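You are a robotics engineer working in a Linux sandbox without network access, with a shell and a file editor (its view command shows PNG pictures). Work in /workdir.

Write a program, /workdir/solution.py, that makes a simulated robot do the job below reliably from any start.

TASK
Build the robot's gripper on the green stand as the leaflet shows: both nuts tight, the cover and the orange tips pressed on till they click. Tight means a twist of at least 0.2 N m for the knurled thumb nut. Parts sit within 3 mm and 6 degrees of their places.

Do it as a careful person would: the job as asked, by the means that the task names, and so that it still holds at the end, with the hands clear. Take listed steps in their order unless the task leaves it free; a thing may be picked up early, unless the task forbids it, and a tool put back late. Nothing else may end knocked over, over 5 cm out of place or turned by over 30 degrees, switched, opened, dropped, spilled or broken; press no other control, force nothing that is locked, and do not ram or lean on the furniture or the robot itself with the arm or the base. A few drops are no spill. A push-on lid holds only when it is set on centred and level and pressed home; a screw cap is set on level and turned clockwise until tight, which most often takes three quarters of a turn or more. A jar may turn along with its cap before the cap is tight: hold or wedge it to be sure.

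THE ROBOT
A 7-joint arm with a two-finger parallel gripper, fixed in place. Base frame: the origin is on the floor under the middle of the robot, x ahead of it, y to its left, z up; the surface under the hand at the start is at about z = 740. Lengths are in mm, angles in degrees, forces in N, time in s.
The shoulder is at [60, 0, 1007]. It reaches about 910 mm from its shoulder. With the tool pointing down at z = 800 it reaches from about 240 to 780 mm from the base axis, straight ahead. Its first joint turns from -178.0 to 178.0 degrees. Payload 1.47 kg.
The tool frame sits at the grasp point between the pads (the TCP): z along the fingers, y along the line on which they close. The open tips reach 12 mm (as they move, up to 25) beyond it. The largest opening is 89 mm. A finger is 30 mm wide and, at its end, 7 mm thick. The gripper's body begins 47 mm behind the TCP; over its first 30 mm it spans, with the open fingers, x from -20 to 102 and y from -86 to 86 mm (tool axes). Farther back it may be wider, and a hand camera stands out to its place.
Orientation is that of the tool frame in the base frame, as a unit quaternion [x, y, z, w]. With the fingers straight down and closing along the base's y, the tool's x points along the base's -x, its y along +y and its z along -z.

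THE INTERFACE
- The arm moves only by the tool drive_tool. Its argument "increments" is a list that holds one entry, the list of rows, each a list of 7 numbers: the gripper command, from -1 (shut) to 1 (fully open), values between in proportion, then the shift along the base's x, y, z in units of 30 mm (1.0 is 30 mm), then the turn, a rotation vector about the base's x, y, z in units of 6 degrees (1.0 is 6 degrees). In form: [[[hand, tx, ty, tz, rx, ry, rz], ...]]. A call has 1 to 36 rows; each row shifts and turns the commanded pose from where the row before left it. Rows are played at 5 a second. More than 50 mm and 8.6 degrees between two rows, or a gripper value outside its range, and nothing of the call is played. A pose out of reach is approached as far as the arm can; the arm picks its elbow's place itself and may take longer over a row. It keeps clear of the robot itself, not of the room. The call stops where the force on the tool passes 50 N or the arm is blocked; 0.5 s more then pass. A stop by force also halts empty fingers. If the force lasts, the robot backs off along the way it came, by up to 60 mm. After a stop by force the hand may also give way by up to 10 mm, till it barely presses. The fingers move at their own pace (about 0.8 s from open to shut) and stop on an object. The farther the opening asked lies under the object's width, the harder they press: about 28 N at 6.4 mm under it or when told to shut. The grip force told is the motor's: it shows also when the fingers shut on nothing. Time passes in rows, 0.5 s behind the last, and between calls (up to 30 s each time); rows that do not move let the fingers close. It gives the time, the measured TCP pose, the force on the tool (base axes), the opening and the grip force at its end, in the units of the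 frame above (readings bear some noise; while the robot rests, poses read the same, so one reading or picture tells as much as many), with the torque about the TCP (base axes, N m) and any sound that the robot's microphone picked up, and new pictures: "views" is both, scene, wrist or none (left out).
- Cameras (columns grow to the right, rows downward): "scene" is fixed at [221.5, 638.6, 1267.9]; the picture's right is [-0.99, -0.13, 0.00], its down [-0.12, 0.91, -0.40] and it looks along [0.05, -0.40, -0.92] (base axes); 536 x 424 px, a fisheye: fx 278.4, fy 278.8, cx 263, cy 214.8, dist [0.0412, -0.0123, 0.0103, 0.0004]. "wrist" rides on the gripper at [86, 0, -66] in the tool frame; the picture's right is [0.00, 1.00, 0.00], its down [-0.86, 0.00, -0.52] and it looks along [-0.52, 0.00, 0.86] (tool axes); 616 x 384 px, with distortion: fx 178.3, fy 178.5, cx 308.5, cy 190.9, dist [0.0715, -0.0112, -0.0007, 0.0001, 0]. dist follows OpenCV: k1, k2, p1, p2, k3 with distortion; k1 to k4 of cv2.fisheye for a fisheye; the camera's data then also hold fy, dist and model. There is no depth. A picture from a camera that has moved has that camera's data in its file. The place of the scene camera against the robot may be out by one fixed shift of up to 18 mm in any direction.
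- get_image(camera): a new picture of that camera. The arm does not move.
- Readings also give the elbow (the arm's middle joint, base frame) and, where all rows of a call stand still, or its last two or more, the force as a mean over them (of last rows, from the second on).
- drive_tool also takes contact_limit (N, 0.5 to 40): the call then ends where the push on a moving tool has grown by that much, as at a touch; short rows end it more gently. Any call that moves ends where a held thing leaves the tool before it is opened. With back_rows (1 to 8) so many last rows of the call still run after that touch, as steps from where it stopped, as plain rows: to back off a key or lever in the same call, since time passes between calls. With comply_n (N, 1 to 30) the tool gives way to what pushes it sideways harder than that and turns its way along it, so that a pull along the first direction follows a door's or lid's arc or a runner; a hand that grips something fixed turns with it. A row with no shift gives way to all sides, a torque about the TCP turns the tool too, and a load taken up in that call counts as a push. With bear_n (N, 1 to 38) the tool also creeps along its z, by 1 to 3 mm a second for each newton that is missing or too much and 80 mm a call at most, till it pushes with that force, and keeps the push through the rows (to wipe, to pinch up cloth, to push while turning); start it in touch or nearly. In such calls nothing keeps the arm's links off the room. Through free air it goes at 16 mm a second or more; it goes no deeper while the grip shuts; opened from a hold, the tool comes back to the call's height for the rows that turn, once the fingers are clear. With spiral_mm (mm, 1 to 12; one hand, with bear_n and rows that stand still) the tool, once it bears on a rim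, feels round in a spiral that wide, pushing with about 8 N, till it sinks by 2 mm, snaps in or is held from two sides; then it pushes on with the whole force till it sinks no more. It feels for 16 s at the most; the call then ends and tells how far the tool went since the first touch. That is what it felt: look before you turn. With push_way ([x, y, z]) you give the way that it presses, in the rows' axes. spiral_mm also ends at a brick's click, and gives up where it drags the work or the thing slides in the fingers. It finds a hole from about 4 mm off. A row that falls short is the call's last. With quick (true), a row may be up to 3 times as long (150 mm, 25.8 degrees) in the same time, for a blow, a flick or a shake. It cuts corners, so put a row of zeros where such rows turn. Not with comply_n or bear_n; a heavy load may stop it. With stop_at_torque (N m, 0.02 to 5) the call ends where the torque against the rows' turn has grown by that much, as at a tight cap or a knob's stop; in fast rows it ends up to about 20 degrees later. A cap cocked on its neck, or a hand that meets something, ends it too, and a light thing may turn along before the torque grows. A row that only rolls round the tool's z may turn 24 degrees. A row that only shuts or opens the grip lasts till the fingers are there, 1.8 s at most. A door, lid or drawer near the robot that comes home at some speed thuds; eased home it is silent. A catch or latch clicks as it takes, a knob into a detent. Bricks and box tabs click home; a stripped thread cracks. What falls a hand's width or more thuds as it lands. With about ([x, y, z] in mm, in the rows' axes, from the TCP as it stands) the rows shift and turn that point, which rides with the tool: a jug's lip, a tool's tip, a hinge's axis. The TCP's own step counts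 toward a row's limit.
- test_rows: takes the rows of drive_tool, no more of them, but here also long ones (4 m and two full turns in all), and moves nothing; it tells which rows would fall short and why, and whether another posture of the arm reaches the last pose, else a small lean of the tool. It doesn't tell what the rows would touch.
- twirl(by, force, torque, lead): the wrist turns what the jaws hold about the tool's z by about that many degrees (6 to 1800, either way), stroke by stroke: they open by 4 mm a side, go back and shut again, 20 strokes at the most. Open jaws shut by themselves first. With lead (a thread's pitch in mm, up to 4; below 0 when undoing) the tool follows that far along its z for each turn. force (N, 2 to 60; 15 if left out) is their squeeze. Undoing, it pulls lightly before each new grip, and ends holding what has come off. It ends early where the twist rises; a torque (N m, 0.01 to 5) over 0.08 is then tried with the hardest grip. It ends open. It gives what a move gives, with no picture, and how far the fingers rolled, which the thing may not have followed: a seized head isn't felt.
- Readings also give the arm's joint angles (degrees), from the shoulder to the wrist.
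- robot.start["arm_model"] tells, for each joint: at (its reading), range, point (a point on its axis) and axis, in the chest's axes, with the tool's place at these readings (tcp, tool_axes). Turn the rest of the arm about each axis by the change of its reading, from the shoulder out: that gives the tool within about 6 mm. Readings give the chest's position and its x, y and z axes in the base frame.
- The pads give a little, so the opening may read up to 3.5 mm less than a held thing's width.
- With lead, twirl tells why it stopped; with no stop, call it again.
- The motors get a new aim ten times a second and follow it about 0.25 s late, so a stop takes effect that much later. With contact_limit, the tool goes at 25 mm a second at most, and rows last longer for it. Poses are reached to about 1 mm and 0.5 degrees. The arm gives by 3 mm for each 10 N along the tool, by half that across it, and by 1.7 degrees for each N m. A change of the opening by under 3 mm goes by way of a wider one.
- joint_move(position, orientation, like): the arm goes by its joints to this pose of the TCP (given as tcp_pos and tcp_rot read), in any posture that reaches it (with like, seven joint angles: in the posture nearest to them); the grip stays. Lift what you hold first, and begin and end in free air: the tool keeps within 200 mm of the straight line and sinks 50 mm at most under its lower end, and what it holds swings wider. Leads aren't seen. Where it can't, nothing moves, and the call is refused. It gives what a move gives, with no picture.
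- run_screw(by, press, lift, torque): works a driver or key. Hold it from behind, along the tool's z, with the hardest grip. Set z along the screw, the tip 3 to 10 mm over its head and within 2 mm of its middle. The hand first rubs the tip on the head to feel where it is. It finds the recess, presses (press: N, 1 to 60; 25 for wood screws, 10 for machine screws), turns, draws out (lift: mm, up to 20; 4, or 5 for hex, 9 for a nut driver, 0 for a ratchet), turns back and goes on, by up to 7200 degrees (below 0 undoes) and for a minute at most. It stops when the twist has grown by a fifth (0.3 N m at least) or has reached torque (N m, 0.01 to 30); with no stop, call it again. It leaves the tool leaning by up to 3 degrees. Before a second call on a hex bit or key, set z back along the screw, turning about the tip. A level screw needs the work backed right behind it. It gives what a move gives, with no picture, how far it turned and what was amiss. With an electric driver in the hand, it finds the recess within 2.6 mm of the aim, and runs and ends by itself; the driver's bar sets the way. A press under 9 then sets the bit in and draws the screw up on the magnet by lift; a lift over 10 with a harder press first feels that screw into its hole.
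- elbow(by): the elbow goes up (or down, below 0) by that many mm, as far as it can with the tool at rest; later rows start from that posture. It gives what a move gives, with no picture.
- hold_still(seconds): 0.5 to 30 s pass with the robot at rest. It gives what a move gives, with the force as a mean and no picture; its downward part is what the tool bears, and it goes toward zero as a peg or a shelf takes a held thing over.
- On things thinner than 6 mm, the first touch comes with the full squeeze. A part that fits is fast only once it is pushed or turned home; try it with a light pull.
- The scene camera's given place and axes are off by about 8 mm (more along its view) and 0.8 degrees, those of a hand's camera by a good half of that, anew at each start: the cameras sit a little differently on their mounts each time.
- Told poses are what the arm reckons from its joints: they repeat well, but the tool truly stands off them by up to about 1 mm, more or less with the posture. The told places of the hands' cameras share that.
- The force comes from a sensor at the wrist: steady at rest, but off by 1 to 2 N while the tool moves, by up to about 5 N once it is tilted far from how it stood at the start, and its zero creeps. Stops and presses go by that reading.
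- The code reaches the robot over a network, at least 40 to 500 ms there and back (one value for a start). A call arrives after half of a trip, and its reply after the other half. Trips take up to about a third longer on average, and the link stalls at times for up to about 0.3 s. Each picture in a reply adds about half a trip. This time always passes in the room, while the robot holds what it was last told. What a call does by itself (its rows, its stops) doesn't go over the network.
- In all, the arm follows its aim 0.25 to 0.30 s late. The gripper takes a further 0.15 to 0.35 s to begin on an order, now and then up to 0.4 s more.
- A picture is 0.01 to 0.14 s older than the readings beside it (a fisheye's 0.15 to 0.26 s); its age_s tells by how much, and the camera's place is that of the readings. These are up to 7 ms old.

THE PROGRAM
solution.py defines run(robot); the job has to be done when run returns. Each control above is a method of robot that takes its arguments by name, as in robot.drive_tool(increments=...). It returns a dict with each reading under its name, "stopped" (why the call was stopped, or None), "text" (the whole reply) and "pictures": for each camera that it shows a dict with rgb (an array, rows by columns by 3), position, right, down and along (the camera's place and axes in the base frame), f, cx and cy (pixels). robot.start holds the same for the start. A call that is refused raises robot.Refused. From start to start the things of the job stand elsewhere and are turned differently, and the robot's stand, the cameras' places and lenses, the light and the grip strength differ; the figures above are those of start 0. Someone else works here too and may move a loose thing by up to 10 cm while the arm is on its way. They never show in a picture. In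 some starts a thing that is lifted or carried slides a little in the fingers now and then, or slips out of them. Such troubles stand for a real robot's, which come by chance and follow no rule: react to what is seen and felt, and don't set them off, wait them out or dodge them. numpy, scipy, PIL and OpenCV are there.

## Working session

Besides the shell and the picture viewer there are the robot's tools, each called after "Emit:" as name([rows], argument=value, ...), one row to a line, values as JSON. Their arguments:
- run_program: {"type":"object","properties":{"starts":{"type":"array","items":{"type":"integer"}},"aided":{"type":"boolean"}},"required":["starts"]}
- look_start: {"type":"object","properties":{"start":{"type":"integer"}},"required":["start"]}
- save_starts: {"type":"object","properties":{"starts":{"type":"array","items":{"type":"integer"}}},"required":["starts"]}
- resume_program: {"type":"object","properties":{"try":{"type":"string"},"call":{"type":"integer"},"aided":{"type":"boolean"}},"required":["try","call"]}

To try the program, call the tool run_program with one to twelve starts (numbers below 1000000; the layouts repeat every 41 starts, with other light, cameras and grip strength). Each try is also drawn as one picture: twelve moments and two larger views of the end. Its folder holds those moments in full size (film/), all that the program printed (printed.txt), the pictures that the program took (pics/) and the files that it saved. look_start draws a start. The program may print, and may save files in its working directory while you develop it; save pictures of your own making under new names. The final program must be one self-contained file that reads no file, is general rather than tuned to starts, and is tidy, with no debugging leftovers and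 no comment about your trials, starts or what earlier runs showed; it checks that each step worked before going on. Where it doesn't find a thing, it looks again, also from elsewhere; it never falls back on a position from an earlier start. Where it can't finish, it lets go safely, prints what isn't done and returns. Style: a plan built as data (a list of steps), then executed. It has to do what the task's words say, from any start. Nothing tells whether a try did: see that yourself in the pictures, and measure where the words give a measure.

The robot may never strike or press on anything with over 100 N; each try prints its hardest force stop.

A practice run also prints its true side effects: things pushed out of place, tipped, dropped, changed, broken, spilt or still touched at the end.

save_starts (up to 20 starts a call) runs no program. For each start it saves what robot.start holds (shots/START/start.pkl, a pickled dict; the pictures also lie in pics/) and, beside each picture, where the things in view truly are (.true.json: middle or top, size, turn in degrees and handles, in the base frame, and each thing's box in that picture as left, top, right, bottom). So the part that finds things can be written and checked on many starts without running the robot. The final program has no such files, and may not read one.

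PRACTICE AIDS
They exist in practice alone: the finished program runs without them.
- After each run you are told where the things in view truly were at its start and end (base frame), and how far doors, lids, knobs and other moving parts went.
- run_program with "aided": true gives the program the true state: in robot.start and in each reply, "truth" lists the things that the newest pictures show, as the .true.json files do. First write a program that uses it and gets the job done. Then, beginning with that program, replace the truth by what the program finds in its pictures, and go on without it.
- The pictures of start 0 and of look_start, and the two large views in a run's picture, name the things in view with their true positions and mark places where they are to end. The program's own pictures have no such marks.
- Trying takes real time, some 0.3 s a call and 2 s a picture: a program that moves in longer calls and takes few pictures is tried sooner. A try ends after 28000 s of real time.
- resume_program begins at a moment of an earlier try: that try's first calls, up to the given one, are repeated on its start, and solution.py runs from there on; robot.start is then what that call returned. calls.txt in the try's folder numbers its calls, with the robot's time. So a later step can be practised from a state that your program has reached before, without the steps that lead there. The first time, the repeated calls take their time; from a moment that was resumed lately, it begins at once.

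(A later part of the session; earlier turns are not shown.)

```bash
cd /workdir/dev; cat h_grasp.py hook.py tr.py t_plan.py t_lie.py t_show.py
```

```text
from g_bench import *
# ---------------------------------------------------------------- choosing grasps and routes

COMING = ((14, 0), (8, 1.5), (28, 2))       # how much wider than a part the hand opens, and what that costs
LEAVING = ((10, 0), (6, 1))
WRIST = skin(plain_shape(disc(60, corners=8), 120).solids, 25) - 60 * UP


@dataclass(eq=False)
class Hold:
    """The tool's pose in the frame of a part: as it comes, and once the pads have squared the part up."""
    approach: np.ndarray
    tool: np.ndarray
    width: float
    square: bool            # it is firm and exact enough for fitting the part
    cost: float


@dataclass
class Stance:
    """A part's pose, and how far the hand opens around it there."""
    cost: float = np.inf
    where: np.ndarray = None
    opening: int = 0


@dataclass
class Grasp:
    hold: Hold
    pick: Stance
    put: Stance
    direct: bool = False    # the part goes straight to its place, not to a spot where it is gripped anew

    @property
    def cost(self):
        return self.hold.cost + self.pick.cost + self.put.cost


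@lru_cache(maxsize=None)
def holds(kind):
    """All ways to hold a kind, the plainest first: tilted in the pads' plane, shifted, shallow or askew."""
    tilts = [0] + [sign * tilt for tilt in (*range(10, 91, 8), 100, 112, 135, 158) for sign in (1, -1)]
    sides = (0, 180) if kind.symmetry == 360 else (0,)
    variants = [*product((0, -5, 5, -10, 10), (False, True), [0]), *product((0, -10, 10), [False], (-10, 10, -20, 20))]
    found = []
    for (rank, grip), side, tilt, (shift, shallow, skew) in product(enumerate(kind.grips), sides, tilts, variants):
        depth = min(grip.pinch - grip.tips, 2.5 if shallow else 7 if tilt else np.inf)
        pinch = level(z=grip.pinch, yaw=side) @ pose(turn=grip.turn) @ pose(turn=(0, tilt, 0)) @ DOWN
        back = level(shift, 0, depth - tip_reach(grip.width))
        lean = pose(turn=(skew, 0, 0)) @ level(z=np.tan(np.radians(abs(skew))) * grip.width / 4)
        cost = 1.5 * rank + bool(tilt) + 0.04 * shift ** 2 + 7 * shallow + 0.8 * abs(skew)
        square = abs(tilt) < 40 and not (shallow or skew or grip.turn == ENDWISE)
        found.append(Hold(pinch @ lean @ back, pinch @ back, grip.width, square, cost))
    return sorted(found, key=lambda hold: hold.cost)


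@lru_cache(maxsize=None)
def part_points(kind):
    return skin(kind.shape.solids, 8)


class Planner:
    """Finds poses and paths in which the hand is within reach and clear of what stands on the bench."""

    def __init__(self, arm, bench):
        self.arm, self.bench = arm, bench
        self.shunned = []       # tool poses that have not worked

    def crowding(self, points, ignore=None):
        """Zero for points with ample room at their sides, infinite for points that touch something."""
        if self.bench.clearance(points, ignore, 2) < 1:
            return np.inf
        return 0.2 * (7 - self.bench.clearance(points + 6 * UP, ignore, 7)) ** 2

    def stance(self, part, tool, width, poses, slacks, bound=np.inf):
        """The best of a part's poses for a tool pose in its frame, if it costs less than a bound."""
        best = Stance(bound)
        tools = np.reshape(poses, (-1, 4, 4)) @ tool
        lowest = (tools[:, 2, :3] @ hand_corners(round(width)).T).min(1) + tools[:, 2, 3]
        if lowest.max(initial=0) < TABLE + 1:
            return Stance()
        strains = np.where(lowest > TABLE + 1, self.arm.strain(tools), np.inf)
        for other in self.shunned:
            alike = (tools[:, :3, :3] * other[:3, :3]).sum((1, 2)) > 2.9
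            strains += 25 * (alike & (norm((tools - other)[:, :2, 3]) < 25))
        for index, (slack, extra) in product(np.argsort(strains)[:np.sum(strains < bound)], slacks):
            opening, cost = round(width + slack), strains[index] + extra
            if cost < best.cost and part.shape.distance(carried(tool, hand_points(opening))).min() > 1:
                hand = carried(tools[index], np.vstack([hand_points(opening), hand_points(round(width))]))
                cost += self.crowding(np.vstack([hand, self.arm.wrist(tools[index]) + WRIST]), part)
                if cost < best.cost:
                    best = Stance(cost, poses[index], opening)
        return best if best.opening else Stance()

    def transfer(self, part, options, sources, targets, bound=np.inf):
        """The cheapest grasp among some holds that takes a part from one of some poses to one of some others."""
        best = None
        for hold in options:
            if hold.cost < bound:
                pick = self.stance(part, hold.approach, hold.width, sources, COMING, bound - hold.cost)
                if pick.opening:
                    put = self.stance(part, hold.tool, hold.width, targets, LEAVING, bound - hold.cost - pick.cost)
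                    if put.opening:
                        best = Grasp(hold, pick, put)
                        bound = best.cost
        return best

    def parking(self, part, rests):
        """Poses at free spots in which a part may be put down in some resting poses."""
        poses = np.array([level(*spot, yaw) @ rest for spot in self.bench.free_spots(part, self.arm.shoulder)
                          for rest in rests for yaw in range(0, 360, 30)]).reshape(-1, 4, 4)
        return poses[[self.bench.clearance(carried(where, part_points(part.kind)), part, 12) > 10 for where in poses]]

    def grasp(self, part, step, place):
        """The best way to take a part to its place, or else to a spot where it can be gripped better."""
        kind, options = part.kind, holds(part.kind)
        picks, places = twins(kind, part.pose), twins(kind, place)
        square = options[:1] if step.fixing == "screw" else [hold for hold in options if hold.square]
        direct = self.transfer(part, square, [pick for pick in picks if tilt_of(pick) < 3], places)
        detour = 7 + min(self.stance(part, options[0].tool, options[0].width, places, LEAVING).cost, 20)
        gain = direct.cost - detour if direct else np.inf
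        parked = self.transfer(part, options, picks, self.parking(part, [np.eye(4)]), gain) if gain > 0 else None
        if direct:
            return parked or replace(direct, direct=True)
        return parked if parked and parked.cost < 22 else self.righting(part, parked)

    def righting(self, part, fallback):
        """A grasp that sets a fallen part down nearly upright, or lays it where it is easier to stand up."""
        kind, options = part.kind, holds(part.kind)
        picks, standing = twins(kind, part.pose), self.parking(part, [np.eye(4), *tipped_poses(kind, 30)])
        choices = [(fallback, 0), (self.transfer(part, options, picks, standing), 3)]
        sides = [rest for rest in resting_poses(kind) if 80 < tilt_of(rest) < 120]
        same = [rest for rest in sides if any(angle_between(rest[2, :3], pick[2, :3]) < 10 for pick in picks)]
        lying = np.array([twin for where in self.parking(part, same or sides) for twin in twins(kind, where, 90)])
        stand_up = self.transfer(part, options, lying, standing, 30)
        if stand_up:
            choices.append((self.transfer(part, options, picks, twins(kind, stand_up.pick.where)), stand_up.cost + 2))
        rated = [(grasp.cost + later, grasp) for grasp, later in choices if grasp]
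        return min(rated, key=lambda pair: pair[0])[1] if rated else self.transfer(part, options, picks, lying)

    def headroom(self, tool, points, floor):
        """How far a pose has to rise for its points to clear everything; infinite if that does not help."""
        points = carried(tool, points)
        for lift in max(0, TABLE + floor - points[:, 2].min()) + np.arange(0, 200, 10):
            if self.bench.clearance(points + lift * UP, limit=12) > 10:
                return lift
        return np.inf

    def path(self, corners, points, floor):
        """Straight legs through some poses, raised over whatever is in the way; None if that does not help."""
        poses, spin = [self.arm.tool], self.arm.reading["joint angles"][6]
        for corner in corners:
            poses += self.arm.line(poses[-1], corner, 25, start_spin=spin if len(poses) == 1 else None)
        lifts = [0] + [self.headroom(tool, points, floor) for tool in poses[1:-1]] + [0]
        if not np.isfinite(lifts).all():
            return None
        heights = ndimage.maximum_filter1d([tool[2, 3] + lift for tool, lift in zip(poses, lifts)], 3)
        heights = (heights - 15 * np.abs(np.subtract.outer(*[range(len(poses))] * 2))).max(1)
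        poses = [raised(tool, height - tool[2, 3]) for tool, height in zip(poses, heights)]
        climb = self.arm.line(self.arm.tool, poses[0], 14, start_spin=spin)
        return climb + poses[1:] + self.arm.line(poses[-1], corners[-1], 14)

    def route(self, goal, points, floor):
        """Poses to a goal that keep points of the tool frame clear and above a floor: directly, or by the stand's front."""
        ends = (self.arm.tool, goal)
        hub = carried(self.bench.frame, np.array([0, -90, 0])) * [1, 1, 0] + (ends[0] + goal)[2, 3] / 2 * UP
        swung = [level(yaw=self.arm.azimuth(hub) - self.arm.azimuth(end[:3, 3])) @ end for end in ends]
        detours = [[], [tool_pose(hub, *split(end)) for end in swung], [tool_pose(hub, *split(end)) for end in ends],
                   [tool_pose(hub, split(end)[0]) for end in swung]]
        best, fewest = None, np.inf
        for detour in detours:
            poses = self.path(detour + [goal], points, floor)
            short = self.arm.shortfall(poses) if poses else [True]
            if not short[-1] and sum(short) < fewest:
                best, fewest = poses, sum(short)
            if not fewest:
                break
        return best

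    def viewpoint(self, eye):
        """A tool pose that puts the camera near a point and makes it look down, or None."""
        outward = self.arm.azimuth(eye)
        tool = tool_pose((0, 0, 0), outward - 180, lean_toward(outward, np.clip((self.arm.distance(eye) - 400) / 6, 0, 31)))
        tool[:3, 3] = eye - carried(tool, WRIST_CAMERA)
        tool[:3, 3] += heading(outward) * max(0, 280 - self.arm.distance(tool[:3, 3]))
        inward = self.bench.frame[:3, 3] * [1, 1, 0] - heading(outward) * 150 - tool[:3, 3] * [1, 1, 0]
        for share in np.arange(0, 0.6, 0.1):
            trial = level(*inward * share) @ tool
            if np.isfinite(self.arm.strain(trial)) and self.bench.clearance(carried(trial, hand_points(8))) > 25:
                return trial
        return None
import pickle as _pk, time as _tm, builtins as _bi, traceback as _tb
_run = run
_log = open('log.txt', 'w', buffering=1)
_J = {}
def _say(*a):
    _bi.print(*a, file=_log)
def print(*a):
    _say('##', *a)
    if not str(a[0]).startswith(' '): _bi.print(*a)
def _loc(m):
    j = _J.get('job')
    if j is None or j.bench is None: return m[:3, 3].round(1).tolist()
    q = inverse(j.bench.frame) @ m
    return '%s y%.1f t%.1f' % (q[:3, 3].round(1).tolist(), bearing(q[:, 0]), min(tilt_of(q), 180 - tilt_of(q)))
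_KEYS = {'dowel pin': 'dowel pin', 'centring ring': 'centring ring', 'housing': 'housing', 'thumb nut': 'thumb nut', 'pinion': 'pinion', 'jaw': 'jaw', 'cover': 'gripper cover', 'finger': 'gripper finger', 'orange tip': 'grip tip'}
def _truth(kind, where):
    j = _J['job']; c = carried(where, kind.shape.middle)
    ts = [t for t in j.arm.reading.get('truth') or [] if _KEYS.get(kind.name, '?') in t['name']]
    if not ts: return ''
    t = min(ts, key=lambda t: norm(np.array(t['centre']) - c)); p = kind.symmetry or 1e-6
    return 'TRUTH d%s yaw%.1f tilt%s' % ((j.bench.frame[:3, :3].T @ (np.array(t['centre']) - c)).round(1).tolist(), wrapped((t['yaw'] - bearing(where[:, 0])) * 360 / p) * p / 360, t.get('tilt'))
class _Robot:
    def __init__(s, r): s.r = r; s.start = r.start; s.Refused = r.Refused; s.n = 0
    def __getattr__(s, name):
        def call(**k):
            r = getattr(s.r, name)(**k); s.n += 1
            extra = [l[:150] for l in r['text'].split('\n') if not l.startswith(('time', 'tcp_', 'wrist_f', 'ft_t', 'grip_w', 'finger_f', 'joint', 'elbow', 'chest', 'mean f', 'stops so'))]
            if 'tcp_pos' in r:
                T = pose(r['tcp_pos'], Rotation.from_quat(r['tcp_rot']).as_rotvec(degrees=True))
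                _say(s.n, r['time'], name[:5], len(k['increments'][0]) if 'increments' in k else '', {a: b for a, b in k.items() if a not in ('increments', 'push_way')} or '', _loc(T), 'F', r['wrist_force'], 'w', r['grip_width'], 'j7', r['joint angles'][6], ' | '.join(extra))
            if r.get('pictures'):
                _pk.dump({a: (({'wrist': dict(b['wrist'])}) if a == 'pictures' else b) for a, b in r.items()}, open('v%03d.pkl' % s.n, 'wb'))
            return r
        return call
def _wrap(cls, name, after):
    old = getattr(cls, name)
    def new(self, *a, **k):
        out = old(self, *a, **k)
        try: after(self, out, *a)
        except Exception: _say(_tb.format_exc())
        return out
    setattr(cls, name, new)
def _state(j, tag):
    b = j.bench
    _pk.dump(dict(frame=b.frame, mount=j.arm.camera.mount, wood=j.arm.camera.wood, bare=b.bare, top=b.top, room=[t.pose for t in b.room], held=j.held, load=j.load and j.load.kind.name,
                  things=[(t.kind.name if t.kind else 'stand' if t.shape is STAND else 'rest', t.pose, t.loose) for t in b.things]), open('s%03d%s.pkl' % (j.robot.n, tag), 'wb'))
_wrap(Job, '__init__', lambda j, o, r: _J.update(job=j))
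_wrap(Job, 'take_stock', lambda j, o: ([_say('## thing', t.kind.name, _loc(t.pose)) for t in j.bench.things if t.kind], _state(j, '')))
_wrap(Bench, 'relocate', lambda b, o, part, views: _say('## relocate', part.kind.name, round(o[0], 2), (o[1] - part.pose)[:3, 3].round(1).tolist(), _truth(part.kind, o[1])))
_wrap(Bench, 'adopt', lambda b, o, kind, count, rated, least: _say('## adopt', kind.name, len(o), ' | '.join('%.2f %s' % (s, _loc(w)) for s, w in sorted(rated, key=lambda p: -p[0])[:count + 2])))
_wrap(Planner, 'grasp', lambda p, g, part, step, place: _say('## grasp', part.kind.name, _loc(part.pose), g and 'direct %s tilt %d w%d h%.1f p%.1f q%.1f' % (g.direct, g.hold.tilt, g.hold.width, g.hold.cost, g.pick.cost, g.put.cost)))
_wrap(Job, 'lose', lambda j, o, *a: _state(j, ''))
_wrap(Job, 'inspect', lambda j, o, part: (_say('## placed', part.kind.name, _truth(part.kind, part.pose)), _state(j, '')))
_wrap(Job, 'gap', lambda j, o, w: _say('## gap %.1f' % o, (_J['job'].bench.frame[:3, :3].T @ (j.arm.tool @ j.held - w)[:3, 3])[:2].round(1).tolist()))
_fit = fit_in_hand
def fit_in_hand(shape, where, view):
    j = _J['job']; _state(j, ''); _say('## hand', j.load.kind.name, _truth(j.load.kind, where), 'tool x', (j.bench.frame[:3, :3].T @ view.tool[:3, 0]).round(1).tolist())
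    return _fit(shape, where, view)
def run(robot):
    t = _tm.process_time()
    try: _run(_Robot(robot))
    except Exception: print(_tb.format_exc())
    _say('cpu', _tm.process_time() - t)
from i_job import *
import pickle,glob,sys,time
from t_stand import draw
KINDS={k.name:k for k in (DOWEL,RING,HOUSING,NUT,PINION,JAW,COVER,FINGER,TIP,HOLDER,CHUCK)}
def rundir(r,s): return f'/workdir/runs/{r:03d}_start{s}'
def state(d,n=None):
    fs=sorted(glob.glob(d+'/s[0-9]*.pkl')); f=fs[0] if n is None else [f for f in fs if int(f.split('/')[-1][1:4])<=n][-1]
    z=pickle.load(open(f,'rb')); cam=Camera.__new__(Camera); cam.mount=z['mount']; cam.wood=z['wood']; cam.calibrated=True
    b=Bench(z['frame']); b.bare=z['bare']; b.top=z['top']; b.room=[Thing(sh,p) for sh,p in zip((LEAFLET,WALL,WALL,WALL),z['room'])]
    b.things=[Thing(STAND,p) if k=='stand' else Thing(COVER_REST,p) if k=='rest' else Thing(KINDS[k].shape,p,KINDS[k],l) for k,p,l in z['things']]
    return b,cam,z
def readings(d,lo=0,hi=9999): return {int(f[-7:-4]):pickle.load(open(f,'rb')) for f in sorted(glob.glob(d+'/v*.pkl')) if lo<=int(f[-7:-4])<=hi}
def bright(im): return (255*(im/255.)**0.65).astype(np.uint8)
def crop(v,items,p,half=70,scale=3):
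    im=bright(draw(v,items,scale)); u=(v.project(p)+.5)*scale
    return cv2.getRectSubPix(im,(2*half*scale,)*2,tuple(u.tolist()))
from tt import *
from h_grasp import *
NAMES={'centring ring':RING,'dowel pin':DOWEL,'housing':HOUSING,'pinion':PINION,'jaw':JAW,'gripper finger':FINGER,'gripper cover':COVER,'thumb nut':NUT,'grip tip':TIP,'dowel block':HOLDER}
def world(s):
    S,T=layout(s); d=pickle.load(open(f'../shots/{s}/start.pkl','rb'))
    class R: start=d
    arm=Arm(R); b=Bench(S); lf=level(-28,72,0,10) if s==27 else level(0,146)
    for t in T:
        if 'leaflet' in t['name']: lf=inverse(S)@level(*t['centre'][:2],740,t['yaw'])@level(0,-96.5)
        for k,kind in NAMES.items():
            if k in t['name']:
                b.things.append(Thing(kind.shape,level(*t['centre'][:2],t['foot_top_z'][0],t['yaw'])@level(-19*(kind is JAW)),kind,True))
                if kind is COVER: b.things.append(Thing(COVER_REST,raised(b.things[-1].pose,-12)))
    for p in ((450,-30),(500,70),(550,-30)): b.things.append(Thing(CHUCK.shape,S@level(*p),CHUCK))
    b.room=[Thing(sh,S@p) for sh,p in ((LEAFLET,lf),(WALL,level(-424,0,0,180)),(WALL,level(650)),(WALL,level(0,352,0,90)))]
    b.top=(b.local[...,1]>-236)&~np.any([t.covers(b.grid,0) for t in b.room],0)
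    return arm,b,Planner(arm,b)
def put(arm,tool):
    arm.reading=dict(arm.reading,tcp_pos=tool[:3,3],tcp_rot=Rotation.from_matrix(tool[:3,:3]).as_quat()); arm.reading['joint angles']=[0]*6+[arm.spin(tool)]
if __name__=='__main__':
  for s in map(int,sys.argv[1:]):
    arm,b,pl=world(s); t0=time.time(); o=[]; p=carried(b.frame,np.array([0,-60,200.])); put(arm,tool_pose(p,arm.azimuth(p)-180))
    for st in PLAN:
        place=b.frame@st.place; ps=[p for p in b.parts(st.kind) if p.loose]
        if not ps: b.things.append(Thing(st.kind.shape,place,st.kind)); continue
        p=ps[0]
        for i in range(3):
            g=pl.grasp(p,st,place)
            if g is None: o.append('%s NONE'%st.kind.name); break
            tp=g.pick.where@g.hold.approach; tq=g.put.where@g.hold.tool; H=hand_points(g.pick.opening)
            r1=pl.route(raised(tp,TABLE+72-carried(tp,H)[:,2].min()),H,72); put(arm,tp); b.things.remove(p)
            goal=raised(tq,st.entry-st.place[2,3]+5 if g.direct else 8)
            r2=pl.route(goal,np.vstack([hand_points(round(g.hold.width)),carried(inverse(g.hold.tool),part_points(st.kind))]),25); put(arm,raised(goal,40)); b.things.append(p)
            bad=[r is None or sum(np.isinf(arm.strain(q,0)) for q in r) for r in (r1,r2)]
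            if g.hold.cost>4 or not g.direct or g.pick.cost>3 or g.put.cost>5 or any(bad): o.append('%s%s t%d h%.1f p%.1f q%.1f%s'%(st.kind.name.split()[-1],'' if g.direct else ' PARK',g.hold.tilt,g.hold.cost,g.pick.cost,g.put.cost,' ROUTE%s'%bad if any(bad) else ''))
            p.pose=g.put.where
            if g.direct: break
        p.pose=place; p.loose=False
    print(s,'%.0fs'%(time.time()-t0),' | '.join(o),flush=True)
from t_plan import *
from collections import Counter
def trial(s,index,ri,rng,verbose=True):
    arm,b,pl=world(s); step=PLAN[index]; k=step.kind; rest=resting_poses(k)[ri]
    for st in PLAN[:index]:
        ts=[t for t in b.parts(st.kind) if t.loose]
        if ts: ts[0].pose=b.frame@st.place; ts[0].loose=False
    ps=[p for p in b.parts(k) if p.loose]
    if not ps: return None
    part=ps[0]; c=part.middle[:2].copy()
    for i in range(400):
        part.pose=level(*c+rng.normal(0,15+i/10,2),TABLE,rng.uniform(0,360))@rest
        pts=carried(part.pose,part_points(k))
        if b.clearance(pts,part)>0.3 and b.top[b.cell(pts)].all(): break
    o=[]; t0=time.time(); cl=b.clearance(pts,part)
    for it in range(5):
        g=pl.grasp(part,step,b.frame@step.place)
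        if g is None: o.append('NONE'); break
        o.append('%s w%d h%.0f lean%d/%d'%('DIRECT' if g.direct else 'to%d'%tilt_of(g.put.where),g.hold.width,g.hold.cost,180-tilt_of(g.pick.where@g.hold.approach),180-tilt_of(g.put.where@g.hold.tool)))
        if g.direct: break
        w=g.put.where; part.pose=level(*w[:2,3],TABLE,bearing(w[:,0])) if tilt_of(w)<40 else w
    ok=bool(g and g.direct)
    if verbose or not ok: print(s,k.name,ri,'cl%.0f r%.0f'%(cl,arm.distance(np.array([*c,0]))),' > '.join(o[:3]),'%.0fs'%(time.time()-t0),flush=True)
    return ok,len(o),time.time()-t0
if __name__=='__main__':
    rng=np.random.default_rng(0); C={}
    for case in sys.argv[2:]:
        index,ri=map(int,case.split(':')); res=[trial(s,index,ri,rng,False) for s in range(0,40,int(sys.argv[1]))]; res=[r for r in res if r]
        print('==',PLAN[index].kind.name,ri,sum(r[0] for r in res),'of',len(res),Counter(r[1] for r in res if r[0]),'max %.0fs'%max(r[2] for r in res),flush=True)
from tr import *
np.set_printoptions(suppress=True)
KEYS = {'dowel pin': 'dowel pin', 'centring ring': 'centring ring', 'housing': 'housing', 'thumb nut': 'thumb nut', 'pinion': 'pinion', 'jaw': 'jaw', 'cover': 'gripper cover', 'finger': 'gripper finger', 'orange tip': 'grip tip'}
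def true_pose(kind,r,near):
    t=min([t for t in r['truth'] if KEYS[kind.name] in t['name']],key=lambda t:norm(np.array(t['centre'])-near))
    return level(*t['centre'],t['yaw'])@level(*-kind.shape.middle),t
if __name__=='__main__':
    ims=[]
    for r_,s,n in ((17,14,39),(17,14,47),(17,14,98),(17,14,104),(17,14,58),(17,14,69)):
        d=rundir(r_,s); b,cam,z=state(d,n); r=readings(d,n,n)[n]; v=View(r,cam); w,t=true_pose(DOWEL,r,v.tool[:3,3]); c=np.array(t['centre'])
        ims.append(np.vstack([crop(v,[],c,26,4),crop(v,[(DOWEL.shape,w)],c,26,4)]))
    print(t)
    cv2.imwrite('../tmp/a.png',np.hstack(ims))
```

```bash
cd /workdir; ls runs | tail -8; ls runs/017_start1 | head -20; grep -v test_ runs/017_start1/log.txt | sed -n 30,110p | cut -c1-230
```

```text
016_start1
016_start14
016_start27
016_start34
017_start1
017_start14
017_start27
017_start34
calls.txt
film
film.png
log.txt
pics
printed.txt
s037.pkl
s058.pkl
s069.pkl
s082.pkl
s088.pkl
s109.pkl
s120.pkl
s137.pkl
s149.pkl
s165.pkl
s181.pkl
s202.pkl
s228.pkl
s241.pkl
30 60.9 drive 8  [195.1, -211.6, 174.3] y73.0 t0.4 F [-0.1, 0.1, 0.0] w 8.3 j7 0.4 
31 62.0 drive 2 {'views': 'wrist'} [195.2, -212.3, 174.4] y73.1 t0.3 F [-0.2, 0.1, -0.1] w 8.3 j7 0.4 
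32 64.4 drive 9  [345.5, -186.7, 158.9] y52.5 t11.1 F [-0.6, 0.0, -0.1] w 8.3 j7 3.1 
33 65.5 drive 2 {'views': 'wrist'} [345.2, -186.5, 159.0] y52.5 t11.1 F [-0.3, 0.2, 0.2] w 8.3 j7 3.2 
34 68.3 drive 11  [372.1, 24.7, 139.3] y62.7 t30.6 F [-0.7, 0.0, 0.2] w 8.3 j7 -3.3 
35 69.4 drive 2 {'views': 'wrist'} [372.2, 24.3, 139.4] y62.6 t30.7 F [-0.3, -0.1, 0.4] w 8.3 j7 -3.3 
36 71.9 drive 9  [210.8, 15.9, 140.5] y78.7 t28.7 F [-0.5, -0.7, 0.3] w 8.3 j7 -0.1 
37 72.9 drive 2 {'views': 'wrist'} [211.3, 16.0, 140.5] y78.7 t28.7 F [-0.5, 0.1, 0.4] w 8.3 j7 -0.2 
## adopt housing 1 0.41 [-153.2, -82.4, 0.0] y98.0 t0.0
## adopt cover 1 0.50 [280.7, -29.3, 12.0] y176.4 t0.0 | 0.19 [-299.6, 31.4, 12.0] y-161.0 t0.0
## adopt dowel block 1 0.62 [-297.9, 24.9, 0.0] y-162.3 t0.0 | 0.62 [-297.9, 24.9, 0.0] y-162.3 t0.0
## adopt centring ring 1 0.43 [-326.3, -141.3, 0.0] y45.0 t0.0 | 0.21 [17.9, 61.4, 0.0] y45.0 t0.0 | 0.10 [374.2, 170.8, 0.0] y45.0 t0.0
## adopt pinion 1 0.36 [19.5, 62.2, 0.0] y45.0 t0.0 | 0.24 [370.8, 287.4, 0.0] y45.0 t0.0 | 0.21 [370.6, 251.2, 0.0] y45.0 t0.0
## adopt orange tip 2 0.66 [81.6, 70.4, 0.0] y56.3 t0.0 | 0.62 [-58.7, 94.8, 0.0] y129.2 t0.0
## adopt collet chuck 2 0.39 [499.3, 70.0, 0.0] y45.0 t0.0 | 0.35 [449.2, -28.0, 0.0] y45.0 t0.0 | 0.27 [597.3, 22.7, 0.0] y45.0 t0.0 | 0.18 [424.6, -23.4, 0.0] y45.0 t0.0 | 0.18 [504.9, 74.9, 0.0] y45.0 t0.0 | 0.15 [145.2, 147.8,
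## adopt jaw 2 0.52 [-206.3, 73.5, 0.0] y76.9 t0.0 | 0.52 [-206.3, 73.5, 0.0] y76.8 t0.0 | 0.50 [220.8, -107.8, -0.0] y-97.9 t0.0 | 0.24 [-171.8, -49.2, 0.0] y-80.7 t0.0
## adopt finger 2 0.49 [310.9, -165.1, 0.0] y138.8 t0.0 | 0.45 [173.2, 91.2, -0.0] y-52.1 t0.0 | 0.30 [154.1, 157.4, 0.0] y-90.4 t0.0 | 0.28 [104.3, 141.7, 0.0] y-90.8 t0.0
## adopt thumb nut 2 0.64 [-285.6, 161.6, 0.0] y45.0 t0.0 | 0.56 [-312.5, -39.1, 0.0] y45.0 t0.0 | 0.21 [102.1, 155.2, 0.0] y45.0 t0.0 | 0.19 [-114.5, 155.6, 0.0] y45.0 t0.0
## adopt dowel pin 2 0.47 [-320.8, 17.7, 5.0] y-162.3 t0.0 | 0.40 [-274.8, 32.4, 5.0] y-162.3 t0.0
## thing housing [-153.2, -82.4, 0.0] y98.0 t0.0
## thing cover [280.7, -29.3, 12.0] y176.4 t0.0
## thing dowel block [-297.9, 24.9, 0.0] y-162.3 t0.0
## thing centring ring [-326.3, -141.3, 0.0] y45.0 t0.0
## thing pinion [19.5, 62.2, 0.0] y45.0 t0.0
## thing orange tip [81.6, 70.4, 0.0] y56.3 t0.0
## thing orange tip [-58.7, 94.8, 0.0] y129.2 t0.0
## thing collet chuck [499.3, 70.0, 0.0] y45.0 t0.0
## thing collet chuck [449.2, -28.0, 0.0] y45.0 t0.0
## thing jaw [-206.3, 73.5, 0.0] y76.9 t0.0
## thing jaw [220.8, -107.8, -0.0] y-97.9 t0.0
## thing finger [310.9, -165.1, 0.0] y138.8 t0.0
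## thing finger [173.2, 91.2, -0.0] y-52.1 t0.0
## thing thumb nut [-285.6, 161.6, 0.0] y45.0 t0.0
## thing thumb nut [-312.5, -39.1, 0.0] y45.0 t0.0
## thing dowel pin [-320.8, 17.7, 5.0] y-162.3 t0.0
## thing dowel pin [-274.8, 32.4, 5.0] y-162.3 t0.0
## grasp dowel pin [-274.8, 32.4, 5.0] y-162.3 t0.0 direct True tilt 0 w12 h0.0 p0.0 q0.0
38 101.8 drive 22  [-275.9, 33.0, 96.5] y122.6 t0.3 F [-0.3, 0.4, -0.4] w 26.4 j7 10.7 
39 102.8 drive 2 {'views': 'wrist'} [-275.5, 33.1, 96.8] y122.6 t0.2 F [-0.2, 0.4, 0.2] w 26.4 j7 10.7 
## relocate dowel pin 0.31 [-0.2, -0.8, 0.0] TRUTH d[0.6, 0.2, 0.0] yaw-0.0 tilt0
40 103.7 drive 1  [-274.6, 32.3, 97.0] y122.6 t0.2 F [-0.5, -0.1, 0.0] w 26.4 j7 10.8 
41 104.5 drive 1  [-274.9, 31.0, 97.0] y122.6 t0.2 F [-0.1, 0.3, -0.2] w 26.4 j7 10.9 
42 105.3 drive 1  [-273.5, 32.0, 96.2] y122.6 t0.2 F [-0.3, 0.4, 0.1] w 26.4 j7 10.7 
43 106.2 drive 1  [-275.1, 32.0, 97.1] y122.6 t0.2 F [-0.1, 0.2, 0.4] w 26.4 j7 10.8 
44 107.0 drive 1  [-275.0, 31.4, 96.6] y122.6 t0.2 F [0.0, 0.1, -0.1] w 26.4 j7 10.8 
45 107.8 drive 1  [-273.8, 31.3, 96.6] y122.6 t0.2 F [0.1, -0.1, 0.1] w 26.4 j7 10.8 
46 110.5 drive 10 {'contact_limit': 4.0} [-273.8, 31.7, 50.1] y122.6 t0.2 F [0.0, 0.3, 0.0] w 26.4 j7 11.3 
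47 111.5 drive 2 {'views': 'wrist'} [-273.7, 31.7, 50.3] y122.6 t0.2 F [0.0, 0.2, 0.3] w 26.4 j7 11.3 
## relocate dowel pin 0.41 [1.1, 0.7, 0.0] TRUTH d[0.3, -1.1, 0.0] yaw-0.0 tilt0
48 112.4 drive 1  [-274.8, 32.9, 46.8] y122.6 t0.3 F [0.1, 0.1, 0.0] w 26.4 j7 11.3 
49 113.2 drive 1  [-273.5, 33.3, 48.6] y122.6 t0.2 F [0.0, 0.4, -0.1] w 26.4 j7 11.3 
50 114.0 drive 1  [-274.7, 33.1, 47.3] y122.6 t0.3 F [0.0, 0.1, 0.0] w 26.4 j7 11.3 
51 114.8 drive 1  [-273.4, 33.4, 49.0] y122.6 t0.2 F [-0.1, 0.2, -0.1] w 26.4 j7 11.2 
52 115.7 drive 1  [-274.8, 32.1, 47.4] y122.6 t0.2 F [0.0, 0.0, 0.5] w 26.4 j7 11.4 
53 116.5 drive 1  [-273.6, 33.5, 47.9] y122.6 t0.2 F [-0.1, 0.4, 0.0] w 26.4 j7 11.2 
54 117.9 drive 1  [-274.5, 33.6, 47.5] y122.6 t0.2 F [0.0, 0.1, 0.0] w 12.1 j7 11.3 
55 118.9 drive 2  [-274.5, 33.6, 47.5] y122.6 t0.2 F [-0.1, 0.2, -0.1] w 12.1 j7 11.3 
56 120.2 drive 3  [-274.1, 33.4, 57.6] y122.6 t0.2 F [0.1, 0.1, -0.4] w 12.1 j7 11.2 
57 123.4 drive 13  [-36.6, 0.9, 76.5] y105.1 t0.1 F [-0.1, 0.3, -0.4] w 12.1 j7 6.7 
58 124.5 drive 2 {'views': 'wrist'} [-36.6, 0.6, 77.0] y105.1 t0.1 F [0.0, -0.2, -0.5] w 12.1 j7 6.7 
## hand dowel pin TRUTH d[0.1, -0.6, 0.5] yaw0.0 tilt0 tool x [-0.3, 1.0, -0.0]
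##   in hand [ 0.7  36.99] [ 0.78 38.2 ] [ 1.3  0.  -1.2] [ 0.  -0.3  0. ]
59 125.3 drive 1  [-35.6, 0.4, 75.6] y105.1 t0.1 F [0.4, -0.2, -0.2] w 12.1 j7 6.6 
60 126.2 drive 1  [-36.5, 0.9, 76.8] y105.1 t0.1 F [0.2, 0.0, 0.2] w 12.1 j7 6.7 
61 127.0 drive 1  [-36.3, 1.0, 77.0] y105.1 t0.1 F [0.1, 0.3, -0.1] w 12.1 j7 6.7 
62 127.8 drive 1  [-35.2, 1.0, 76.8] y105.1 t0.1 F [0.3, 0.2, -0.5] w 12.1 j7 6.5 
63 128.6 drive 1  [-36.6, 0.6, 76.5] y105.1 t0.1 F [-0.1, -0.1, -0.1] w 12.1 j7 6.7 
64 129.5 drive 1  [-36.5, 0.7, 76.5] y105.1 t0.1 F [0.2, 0.1, -0.3] w 12.1 j7 6.7 
## gap 18.0 [-0.4, -0.0]
65 132.0 drive 9 {'contact_limit': 4.0} [-35.5, 1.3, 58.4] y105.1 t0.1 F [0.2, 0.1, 0.4] w 12.1 j7 7.2 stopped in row 9: the force on the tool changed by as much as was asked; the commanded pose now lies on the row's line, as far 
## gap -0.1 [0.6, 0.6]
## gap -0.1 [0.6, 0.6]
## gap -0.1 [0.6, 0.6]
66 132.8 drive 1  [-35.5, 1.3, 58.4] y105.1 t0.1 F [0.0, 0.4, 0.2] w 12.1 j7 7.2 
67 134.0 drive 1  [-35.6, 1.2, 58.4] y105.1 t0.1 F [-0.1, 0.4, -0.1] w 21.6 j7 7.1 
68 135.8 drive 5  [-36.3, 0.5, 97.2] y105.1 t0.1 F [-0.1, 0.1, -0.1] w 21.6 j7 6.2 
69 136.9 drive 2 {'views': 'wrist'} [-36.3, 0.4, 96.8] y105.1 t0.1 F [-0.2, 0.6, -0.2] w 21.6 j7 6.2 
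##   inspect dowel pin 0.28 [0.9 1.1] 0
## placed dowel pin TRUTH d[0.9, -0.8, 0.0] yaw0.0 tilt0
## grasp dowel pin [-320.8, 17.7, 5.0] y-162.3 t0.0 direct True tilt 0 w12 h0.0 p0.0 q0.0
70 140.8 drive 14  [-321.4, 17.7, 96.9] y122.6 t0.3 F [0.1, 0.1, -0.1] w 25.7 j7 14.8 
```

View /workdir/start0/pics/000_scene.png

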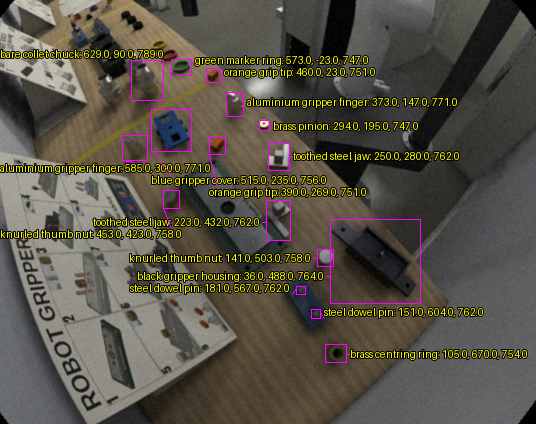

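```bash
cd /workdir; for s in 1 27 14 34; do echo "== $s"; grep -E "inspect|placed|Setback|Stopped" runs/017_start$s/log.txt | cut -c1-120 | paste - - | cut -c1-170; done; grep -n "contact_limit': 20" -B3 -A2 runs/017_start1/log.txt | cut -c1-260
```

```text
== 1
##   inspect dowel pin 0.28 [0.9 1.1] 0	## placed dowel pin TRUTH d[0.9, -0.8, 0.0] yaw0.0 tilt0
##   inspect dowel pin 0.31 [0.4 0.7] 0	## placed dowel pin TRUTH d[1.5, -0.8, 0.0] yaw0.0 tilt0
##   inspect centring ring 0.36 [ 1.7 -0. ] 0	## placed centring ring TRUTH d[0.5, -0.8, 0.0] yaw0.0 tilt0
##   inspect housing 0.52 [ 0.3 -0. ] 0	## placed housing TRUTH d[0.5, -0.8, 1.0] yaw-0.0 tilt0
##   inspect thumb nut 0.58 [0.9 0.2] 0	## placed thumb nut TRUTH d[0.6, -0.8, 0.0] yaw0.0 tilt0
##   inspect thumb nut 0.7 [0.8 0. ] 0	## placed thumb nut TRUTH d[1.1, -0.1, 0.0] yaw0.0 tilt0
##   inspect pinion 0.37 [-1.7 -0.6] 0	## placed pinion TRUTH d[-0.2, -0.1, 0.5] yaw0.0 tilt0
##   inspect jaw 0.5 [-0.7 -0.4] 0	## placed jaw TRUTH d[-0.2, -0.1, 0.3] yaw-0.0 tilt0
##   inspect jaw 0.48 [ 0.2 -0.1] 0	## placed jaw TRUTH d[-0.9, 0.6, 0.3] yaw-0.0 tilt0
##   inspect cover 0.68 [0.2 0.1] 1	## placed cover TRUTH d[0.5, -0.8, 0.0] yaw-0.0 tilt0
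##   inspect finger 0.55 [-1.2 -0.4] 1	## placed finger TRUTH d[-1.7, -0.8, -0.5] yaw-0.0 tilt0
##   inspect finger 0.45 [ 0.2 -0.1] 1	## placed finger TRUTH d[-0.8, -0.1, -0.5] yaw-0.0 tilt0
##   inspect orange tip 0.49 [-1.4 -0.5] 2	## placed orange tip TRUTH d[-2.0, -0.8, -0.4] yaw-0.0 tilt0
## Setback: the orange tip is not where it was.	##   inspect orange tip 0.52 [ 1.3 -0.3] 3
## placed orange tip TRUTH d[-0.5, -0.1, -0.4] yaw-0.0 tilt0	
== 27
##   inspect dowel pin 0.53 [ 0.3 -0.2] 0	## placed dowel pin TRUTH d[-0.4, -0.7, 0.0] yaw-0.0 tilt0
##   inspect dowel pin 0.43 [-0.1  0.5] 0	## placed dowel pin TRUTH d[-0.6, 0.1, 0.0] yaw-0.0 tilt0
##   inspect centring ring 0.55 [0.1 0.3] 0	## placed centring ring TRUTH d[-0.1, 0.0, 0.0] yaw-0.0 tilt0
##   inspect housing 0.67 [0.2 0.6] 0	## placed housing TRUTH d[-0.1, 0.0, 1.0] yaw0.1 tilt0
##   inspect thumb nut 0.72 [-0.2 -0.2] 0	## placed thumb nut TRUTH d[-0.7, -0.8, 0.0] yaw-0.0 tilt0
##   inspect thumb nut 0.75 [-0.1 -0.1] 0	## placed thumb nut TRUTH d[-0.3, 0.2, 0.0] yaw-0.0 tilt0
##   inspect pinion 0.37 [-1.7  0.2] 0	## placed pinion TRUTH d[-0.8, 0.7, 0.5] yaw-0.0 tilt0
##   inspect jaw 0.7 [-0.1  0.6] 0	## placed jaw TRUTH d[-0.1, -0.0, 0.3] yaw0.1 tilt0
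##   inspect jaw 0.67 [-0.6 -0.7] 0	## placed jaw TRUTH d[-0.2, 0.1, 0.3] yaw0.1 tilt0
##   inspect cover 0.79 [0.4 0.8] 1	## placed cover TRUTH d[-0.1, 0.0, 0.0] yaw0.1 tilt0
##   inspect finger 0.55 [1.4 0.8] 1	## placed finger TRUTH d[0.5, -0.0, -0.5] yaw0.1 tilt0
##   inspect finger 0.72 [0.2 0.4] 1	## placed finger TRUTH d[-0.1, -0.6, -0.5] yaw0.1 tilt0
##   inspect orange tip 0.69 [-1.4 -1.4] 2	## placed orange tip TRUTH d[0.2, -0.0, -0.4] yaw0.1 tilt0
##   inspect orange tip 0.73 [0.3 0.8] 3	## placed orange tip TRUTH d[-0.4, 0.1, -0.4] yaw0.1 tilt0
== 14
## Setback: the dowel pin did not go in.	## Setback: the dowel pin is not where it was.
##   inspect dowel pin 0.34 [0.1 0.5] 0	## placed dowel pin TRUTH d[0.6, -0.9, 0.0] yaw-0.0 tilt0
##   inspect dowel pin 0.36 [0.5 1.1] 0	## placed dowel pin TRUTH d[1.2, -0.9, 0.0] yaw-0.0 tilt0
##   inspect centring ring 0.41 [1.1 0.6] 0	## placed centring ring TRUTH d[0.2, -0.9, 0.0] yaw-0.0 tilt0
##   inspect housing 0.58 [0.4 0.8] 0	## placed housing TRUTH d[0.9, -0.2, 1.0] yaw-0.0 tilt0
##   inspect thumb nut 0.61 [0.4 0.3] 0	## placed thumb nut TRUTH d[0.3, -0.8, 0.0] yaw-0.0 tilt0
##   inspect thumb nut 0.58 [-0.8  0.3] 0	## placed thumb nut TRUTH d[0.0, -0.9, 0.0] yaw-0.0 tilt0
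## Setback: the pinion is not where it was.	##   inspect pinion 0.31 [-1.2  0. ] 0
## placed pinion TRUTH d[0.2, -0.9, 0.5] yaw-0.0 tilt0	##   inspect jaw 0.53 [0.4 0.4] 0
## placed jaw TRUTH d[0.2, 0.6, 0.3] yaw-0.0 tilt0	##   inspect jaw 0.51 [-1.4 -0.5] 0
## placed jaw TRUTH d[2.3, -0.2, 0.3] yaw-0.0 tilt0	##   inspect cover 0.67 [0.5 0.8] 1
## placed cover TRUTH d[0.9, -0.2, 0.0] yaw-0.0 tilt0	## Setback: the finger slipped out of the fingers.
## Stopped: the hand cannot get at the finger. Not done: finger, finger, orange tip, orange tip.	
== 34
##   inspect dowel pin 0.46 [ 0.3 -0.2] 0	## placed dowel pin TRUTH d[-0.6, -1.0, 0.0] yaw0.0 tilt0
##   inspect dowel pin 0.49 [0.6 0.4] 0	## placed dowel pin TRUTH d[-0.2, -0.9, 0.0] yaw0.0 tilt0
##   inspect centring ring 0.63 [-0.1 -0.1] 0	## placed centring ring TRUTH d[-0.4, -1.0, 0.0] yaw0.0 tilt0
##   inspect housing 0.62 [-0.5  0.4] 0	## placed housing TRUTH d[-0.4, 0.0, 1.0] yaw0.1 tilt0
##   inspect thumb nut 0.71 [ 0.  -0.2] 0	## placed thumb nut TRUTH d[-0.4, -1.1, 0.0] yaw0.0 tilt0
##   inspect thumb nut 0.69 [0.1 0.2] 0	## placed thumb nut TRUTH d[-0.4, -0.9, 0.0] yaw0.0 tilt0
##   inspect pinion 0.41 [-2.1  0.1] 0	## placed pinion TRUTH d[-0.4, -1.0, 0.5] yaw0.0 tilt0
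## Setback: the jaw slipped out of the fingers.	##   inspect jaw 0.59 [-0.3  0.4] 0
## placed jaw TRUTH d[-0.4, 0.0, 0.2] yaw0.1 tilt0	##   inspect jaw 0.58 [-0.3 -1. ] 0
## placed jaw TRUTH d[-0.4, 0.0, 0.2] yaw0.1 tilt0	## Setback: the cover slipped out of the fingers.
## Stopped: the cover is not to be found. Not done: cover, finger, finger, orange tip, orange tip.	
505-363 826.4 drive 1  [0.4, 0.4, 118.9] y-179.7 t0.1 F [0.2, 0.2, 0.1] w 0.0 j7 -69.4 
506-364 827.3 drive 1  [-1.0, -0.4, 117.6] y-179.7 t0.1 F [0.3, 0.0, 0.2] w 0.0 j7 -69.2 
507-365 828.1 drive 1  [0.1, 0.3, 118.8] y-179.7 t0.1 F [0.2, 0.1, -0.1] w 0.0 j7 -69.4 
508:366 831.7 drive 17 {'contact_limit': 20} [0.8, 0.8, 102.8] y-179.7 t0.1 F [-0.2, 0.0, 1.0] w 0.0 j7 -68.5 stopped in row 15: the force on the tool changed by as much as was asked; the commanded pose now lies on the row's line, as far along as the tool got
509-367 832.9 drive 3  [0.5, 0.1, 122.5] y-179.7 t0.1 F [-0.2, 0.1, 0.2] w 0.0 j7 -69.5 
510-368 834.5 drive 1  [0.5, 0.2, 122.7] y-179.7 t0.1 F [-0.2, 0.0, 0.2] w 50.0 j7 -69.6 
--
624-449 948.6 drive 1  [-29.3, 0.2, 191.5] y-179.7 t0.3 F [0.3, 0.2, -0.4] w 0.0 j7 -68.6 
625-450 949.5 drive 1  [-30.5, 0.2, 191.8] y-179.7 t0.3 F [0.0, 0.4, -0.2] w 0.0 j7 -68.5 
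626-451 950.3 drive 1  [-30.3, 0.2, 191.7] y-179.7 t0.3 F [0.0, 0.4, -0.4] w 0.0 j7 -68.5 
627:452 954.1 drive 17 {'contact_limit': 20} [-30.0, 1.1, 176.4] y-179.7 t0.3 F [0.3, -0.2, 1.0] w 0.0 j7 -67.8 heard: snap | stopped in row 16: the force on the tool changed by as much as was asked; the commanded pose now lies on the row's line, as far along 
628-453 955.3 drive 3  [-29.7, -0.8, 195.6] y-179.7 t0.4 F [0.3, -0.1, -0.1] w 0.0 j7 -68.6 
629-454 956.9 drive 1  [-29.9, -0.4, 195.7] y-179.7 t0.2 F [0.4, 0.0, -0.2] w 50.0 j7 -68.7 
--
689-498 1029.5 drive 1  [30.7, 0.1, 191.5] y179.6 t0.2 F [0.6, 0.3, -0.5] w 0.0 j7 -77.2 
690-499 1030.4 drive 1  [29.5, -0.6, 192.6] y179.7 t0.2 F [0.5, 0.6, -0.1] w 0.0 j7 -77.1 
691-500 1031.2 drive 1  [29.7, 0.1, 191.4] y179.6 t0.2 F [0.1, 0.4, -0.2] w 0.0 j7 -77.1 
692:501 1035.1 drive 17 {'contact_limit': 20} [29.7, 3.0, 176.3] y179.7 t0.7 F [0.5, 0.3, 0.6] w 0.0 j7 -76.6 stopped in row 16: the force on the tool changed by as much as was asked; the commanded pose now lies on the row's line, as far along as the tool got
693-502 1036.3 drive 3  [29.6, 3.1, 196.5] y179.7 t0.8 F [0.2, 0.1, -0.2] w 0.0 j7 -77.1 
694-503 1037.7 drive 1  [29.2, 3.5, 196.0] y179.7 t0.8 F [0.1, 0.0, -0.2] w 50.0 j7 -77.0 
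```

```bash
cd /workdir; grep -n "twirl" -B4 -A3 runs/017_start1/log.txt | cut -c1-330 | head -40; cat dev/tt.py dev/t_hand.py dev/t_sup.py
```

```text
251-## gap 7.5 [0.5, -0.1]
252-## gap 7.5 [0.5, -0.1]
253-## gap 7.5 [0.5, -0.1]
254-173 275.5 drive 4 {'bear_n': 4} [-83.8, -0.2, 99.6] y164.7 t0.1 F [0.3, -4.3, 4.3] w 26.0 j7 -41.5 
255:174 340.7 twirl  {'by': 1800, 'force': 15, 'torque': 0.3, 'lead': 1.25} [-83.9, -0.3, 96.6] y-45.2 t0.3 F [0.2, 0.0, 0.2] w 38.8 j7 157.3 fingers rolled: 1110.0 | strokes: 7
256:175 405.7 twirl  {'by': 1800, 'force': 15, 'torque': 0.3, 'lead': 1.25} [-84.1, -0.3, 95.2] y-45.2 t0.3 F [0.0, 0.1, 0.1] w 38.8 j7 157.7 fingers rolled: 900.0 | strokes: 6
257:176 430.9 twirl  {'by': 1800, 'force': 15, 'torque': 0.3, 'lead': 1.25} [-84.4, -0.8, 94.9] y33.1 t0.5 F [0.2, 0.0, 0.0] w 39.6 j7 83.9 fingers rolled: 133.0 | strokes: 3 | stopped: the twist at the wrist rose to the torque asked for
258-177 432.3 drive 1  [-84.4, -0.8, 95.0] y33.1 t0.5 F [0.1, 0.1, 0.1] w 25.2 j7 83.9 
259-178 433.5 drive 1  [-84.4, -0.8, 95.0] y33.1 t0.5 F [0.0, -0.1, 0.0] w 39.6 j7 83.9 
260-179 434.7 drive 3  [-84.1, -1.1, 113.8] y33.1 t0.5 F [0.0, 0.1, 0.0] w 39.6 j7 83.4 
--
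328-## gap 7.5 [1.1, -0.5]
329-## gap 7.5 [1.1, -0.5]
330-## gap 7.5 [1.1, -0.5]
331-233 503.0 drive 4 {'bear_n': 4} [85.4, -0.2, 100.7] y164.9 t0.3 F [0.9, -2.8, 2.2] w 26.0 j7 -61.8 
332:234 568.2 twirl  {'by': 1800, 'force': 15, 'torque': 0.3, 'lead': 1.25} [85.9, -0.8, 97.8] y-64.6 t1.0 F [0.4, 0.2, -0.3] w 38.8 j7 159.1 fingers rolled: 1130.0 | strokes: 7
333:235 630.4 twirl  {'by': 1800, 'force': 15, 'torque': 0.3, 'lead': 1.25} [86.0, -1.2, 94.8] y-65.4 t0.7 F [0.2, -0.1, -0.4] w 38.8 j7 159.3 fingers rolled: 900.0 | strokes: 6
334:236 654.9 twirl  {'by': 1800, 'force': 15, 'torque': 0.3, 'lead': 1.25} [85.8, -0.6, 94.9] y57.1 t0.8 F [0.2, -0.1, -0.2] w 38.8 j7 41.7 fingers rolled: 108.0 | strokes: 3 | stopped: the twist at the wrist rose to the torque asked for
335-237 656.3 drive 1  [85.8, -0.6, 94.9] y57.1 t0.8 F [-0.1, 0.3, -0.1] w 25.2 j7 41.7 
336-238 657.5 drive 1  [85.8, -0.6, 94.9] y57.1 t0.8 F [0.0, 0.0, -0.1] w 38.8 j7 41.7 
337-239 658.7 drive 3  [85.3, -0.0, 113.4] y56.9 t0.9 F [0.0, 0.2, -0.6] w 38.8 j7 41.1 
from tl import *
import json
STANDS=pickle.load(open('/workdir/tmp/stands.pkl','rb'))
def layout(s):
    S=STANDS[s]
    if S[:2,1]@(S[:2,3]-[60,0])<0: S=S@level(yaw=180)
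    T=[]
    for c in ('scene','wrist'):
        j=json.load(open(f'/workdir/shots/{s}/pics/000_{c}.true.json')); j=j if isinstance(j,list) else j.get('things',j)
        for t in j:
            if not any(t['name']==q['name'] and norm(np.array(t['centre'])-q['centre'])<3 for q in T): T.append(t)
    return S,T
if __name__=='__main__':
    for s in range(40):
        S,T=layout(s); d=pickle.load(open(f'../shots/{s}/start.pkl','rb')); o=[]
        for t in T:
            if any(k in t['name'] for k in SH) and 'marker' not in t['name']:
                p=carried(inverse(S),np.array(t['centre'])); r=norm(np.array(t['centre'][:2])-[60,0])
                if p[0]>385 or p[0]<-345 or p[1]>125 or r>700 or r<260: o.append('%s(%d,%d r%d)'%(t['name'].split()[-1],p[0],p[1],r))
        print(s,len([t for t in T if any(k in t['name'] for k in SH) and 'marker' not in t['name']]),carried(inverse(S),np.array(d['tcp_pos']))[:2].round().astype(int),*o)
from t_show import *
import re
def samples(r,starts):
    for s in starts:
        d=rundir(r,s); n=0
        for l in open(d+'/log.txt'):
            if l[0].isdigit(): n=int(l.split()[0])
            if l.startswith('## hand'):
                b,cam,z=state(d,n); rd=readings(d,n,n)[n]; yield s,n,KINDS[z['load']],View(rd,cam),z['held'],l[l.index('TRUTH')+6:l.index('tool')] if 'TRUTH' in l else '',rd
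if __name__=='__main__':
  for s,n,k,v,held,t,rd in sorted(samples(17,(1,14,27,34)),key=lambda q:q[2].name):
    w=v.tool@held; e=fit_in_hand(k.shape,w,v); c=k.shape.middle; d=v.tool[:3,:3].T@(carried(e,c)-carried(w,c))
    print(s,n,k.name[:6],d[[0,2]].round(1),round((v.tool[:3,:3].T@turn_of(e@inverse(w)))[1]),'%.2f %.2f'%(support(k.shape,w,[v])[0],support(k.shape,e,[v])[0]),t if max(abs(x) for x in eval(t[1:t.index(']')+1]))>1.6 else '',end=' | ')
from tr import *
np.set_printoptions(suppress=True)
for s in map(int,sys.argv[2:]):
    d=rundir(int(sys.argv[1]),s); R=readings(d,0,34); b,cam,z=state(d)
    V=[View(r,cam) for r in R.values()]
    print('mount',cam.mount[:3,3].round(1),turn_of(cam.mount).round(2),b.frame[:2,3].round(1),round(bearing(b.frame[:,0]),2))
    S=calibrate(STAND,b.frame,V)
    print('mount',cam.mount[:3,3].round(1),turn_of(cam.mount).round(2),S[:2,3].round(1),round(bearing(S[:,0]),2))
    print([(round(float(support(STAND,S,[v])[0]),2),(refine(STAND,S,[v])-S)[:2,3].round(1).tolist()) for v in V])
    for t in b.things[1:]:
        if t.kind:
            sc,w=b.relocate(t,V); T=[q for r in R.values() for q in r['truth']]; c=carried(w,t.shape.middle); q=min(T,key=lambda q:norm(np.array(q['centre'])-c))
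            print('  ',t.kind.name,round(sc,2),(np.array(q['centre'])-c)[:2].round(1),end=';')
    print()
```

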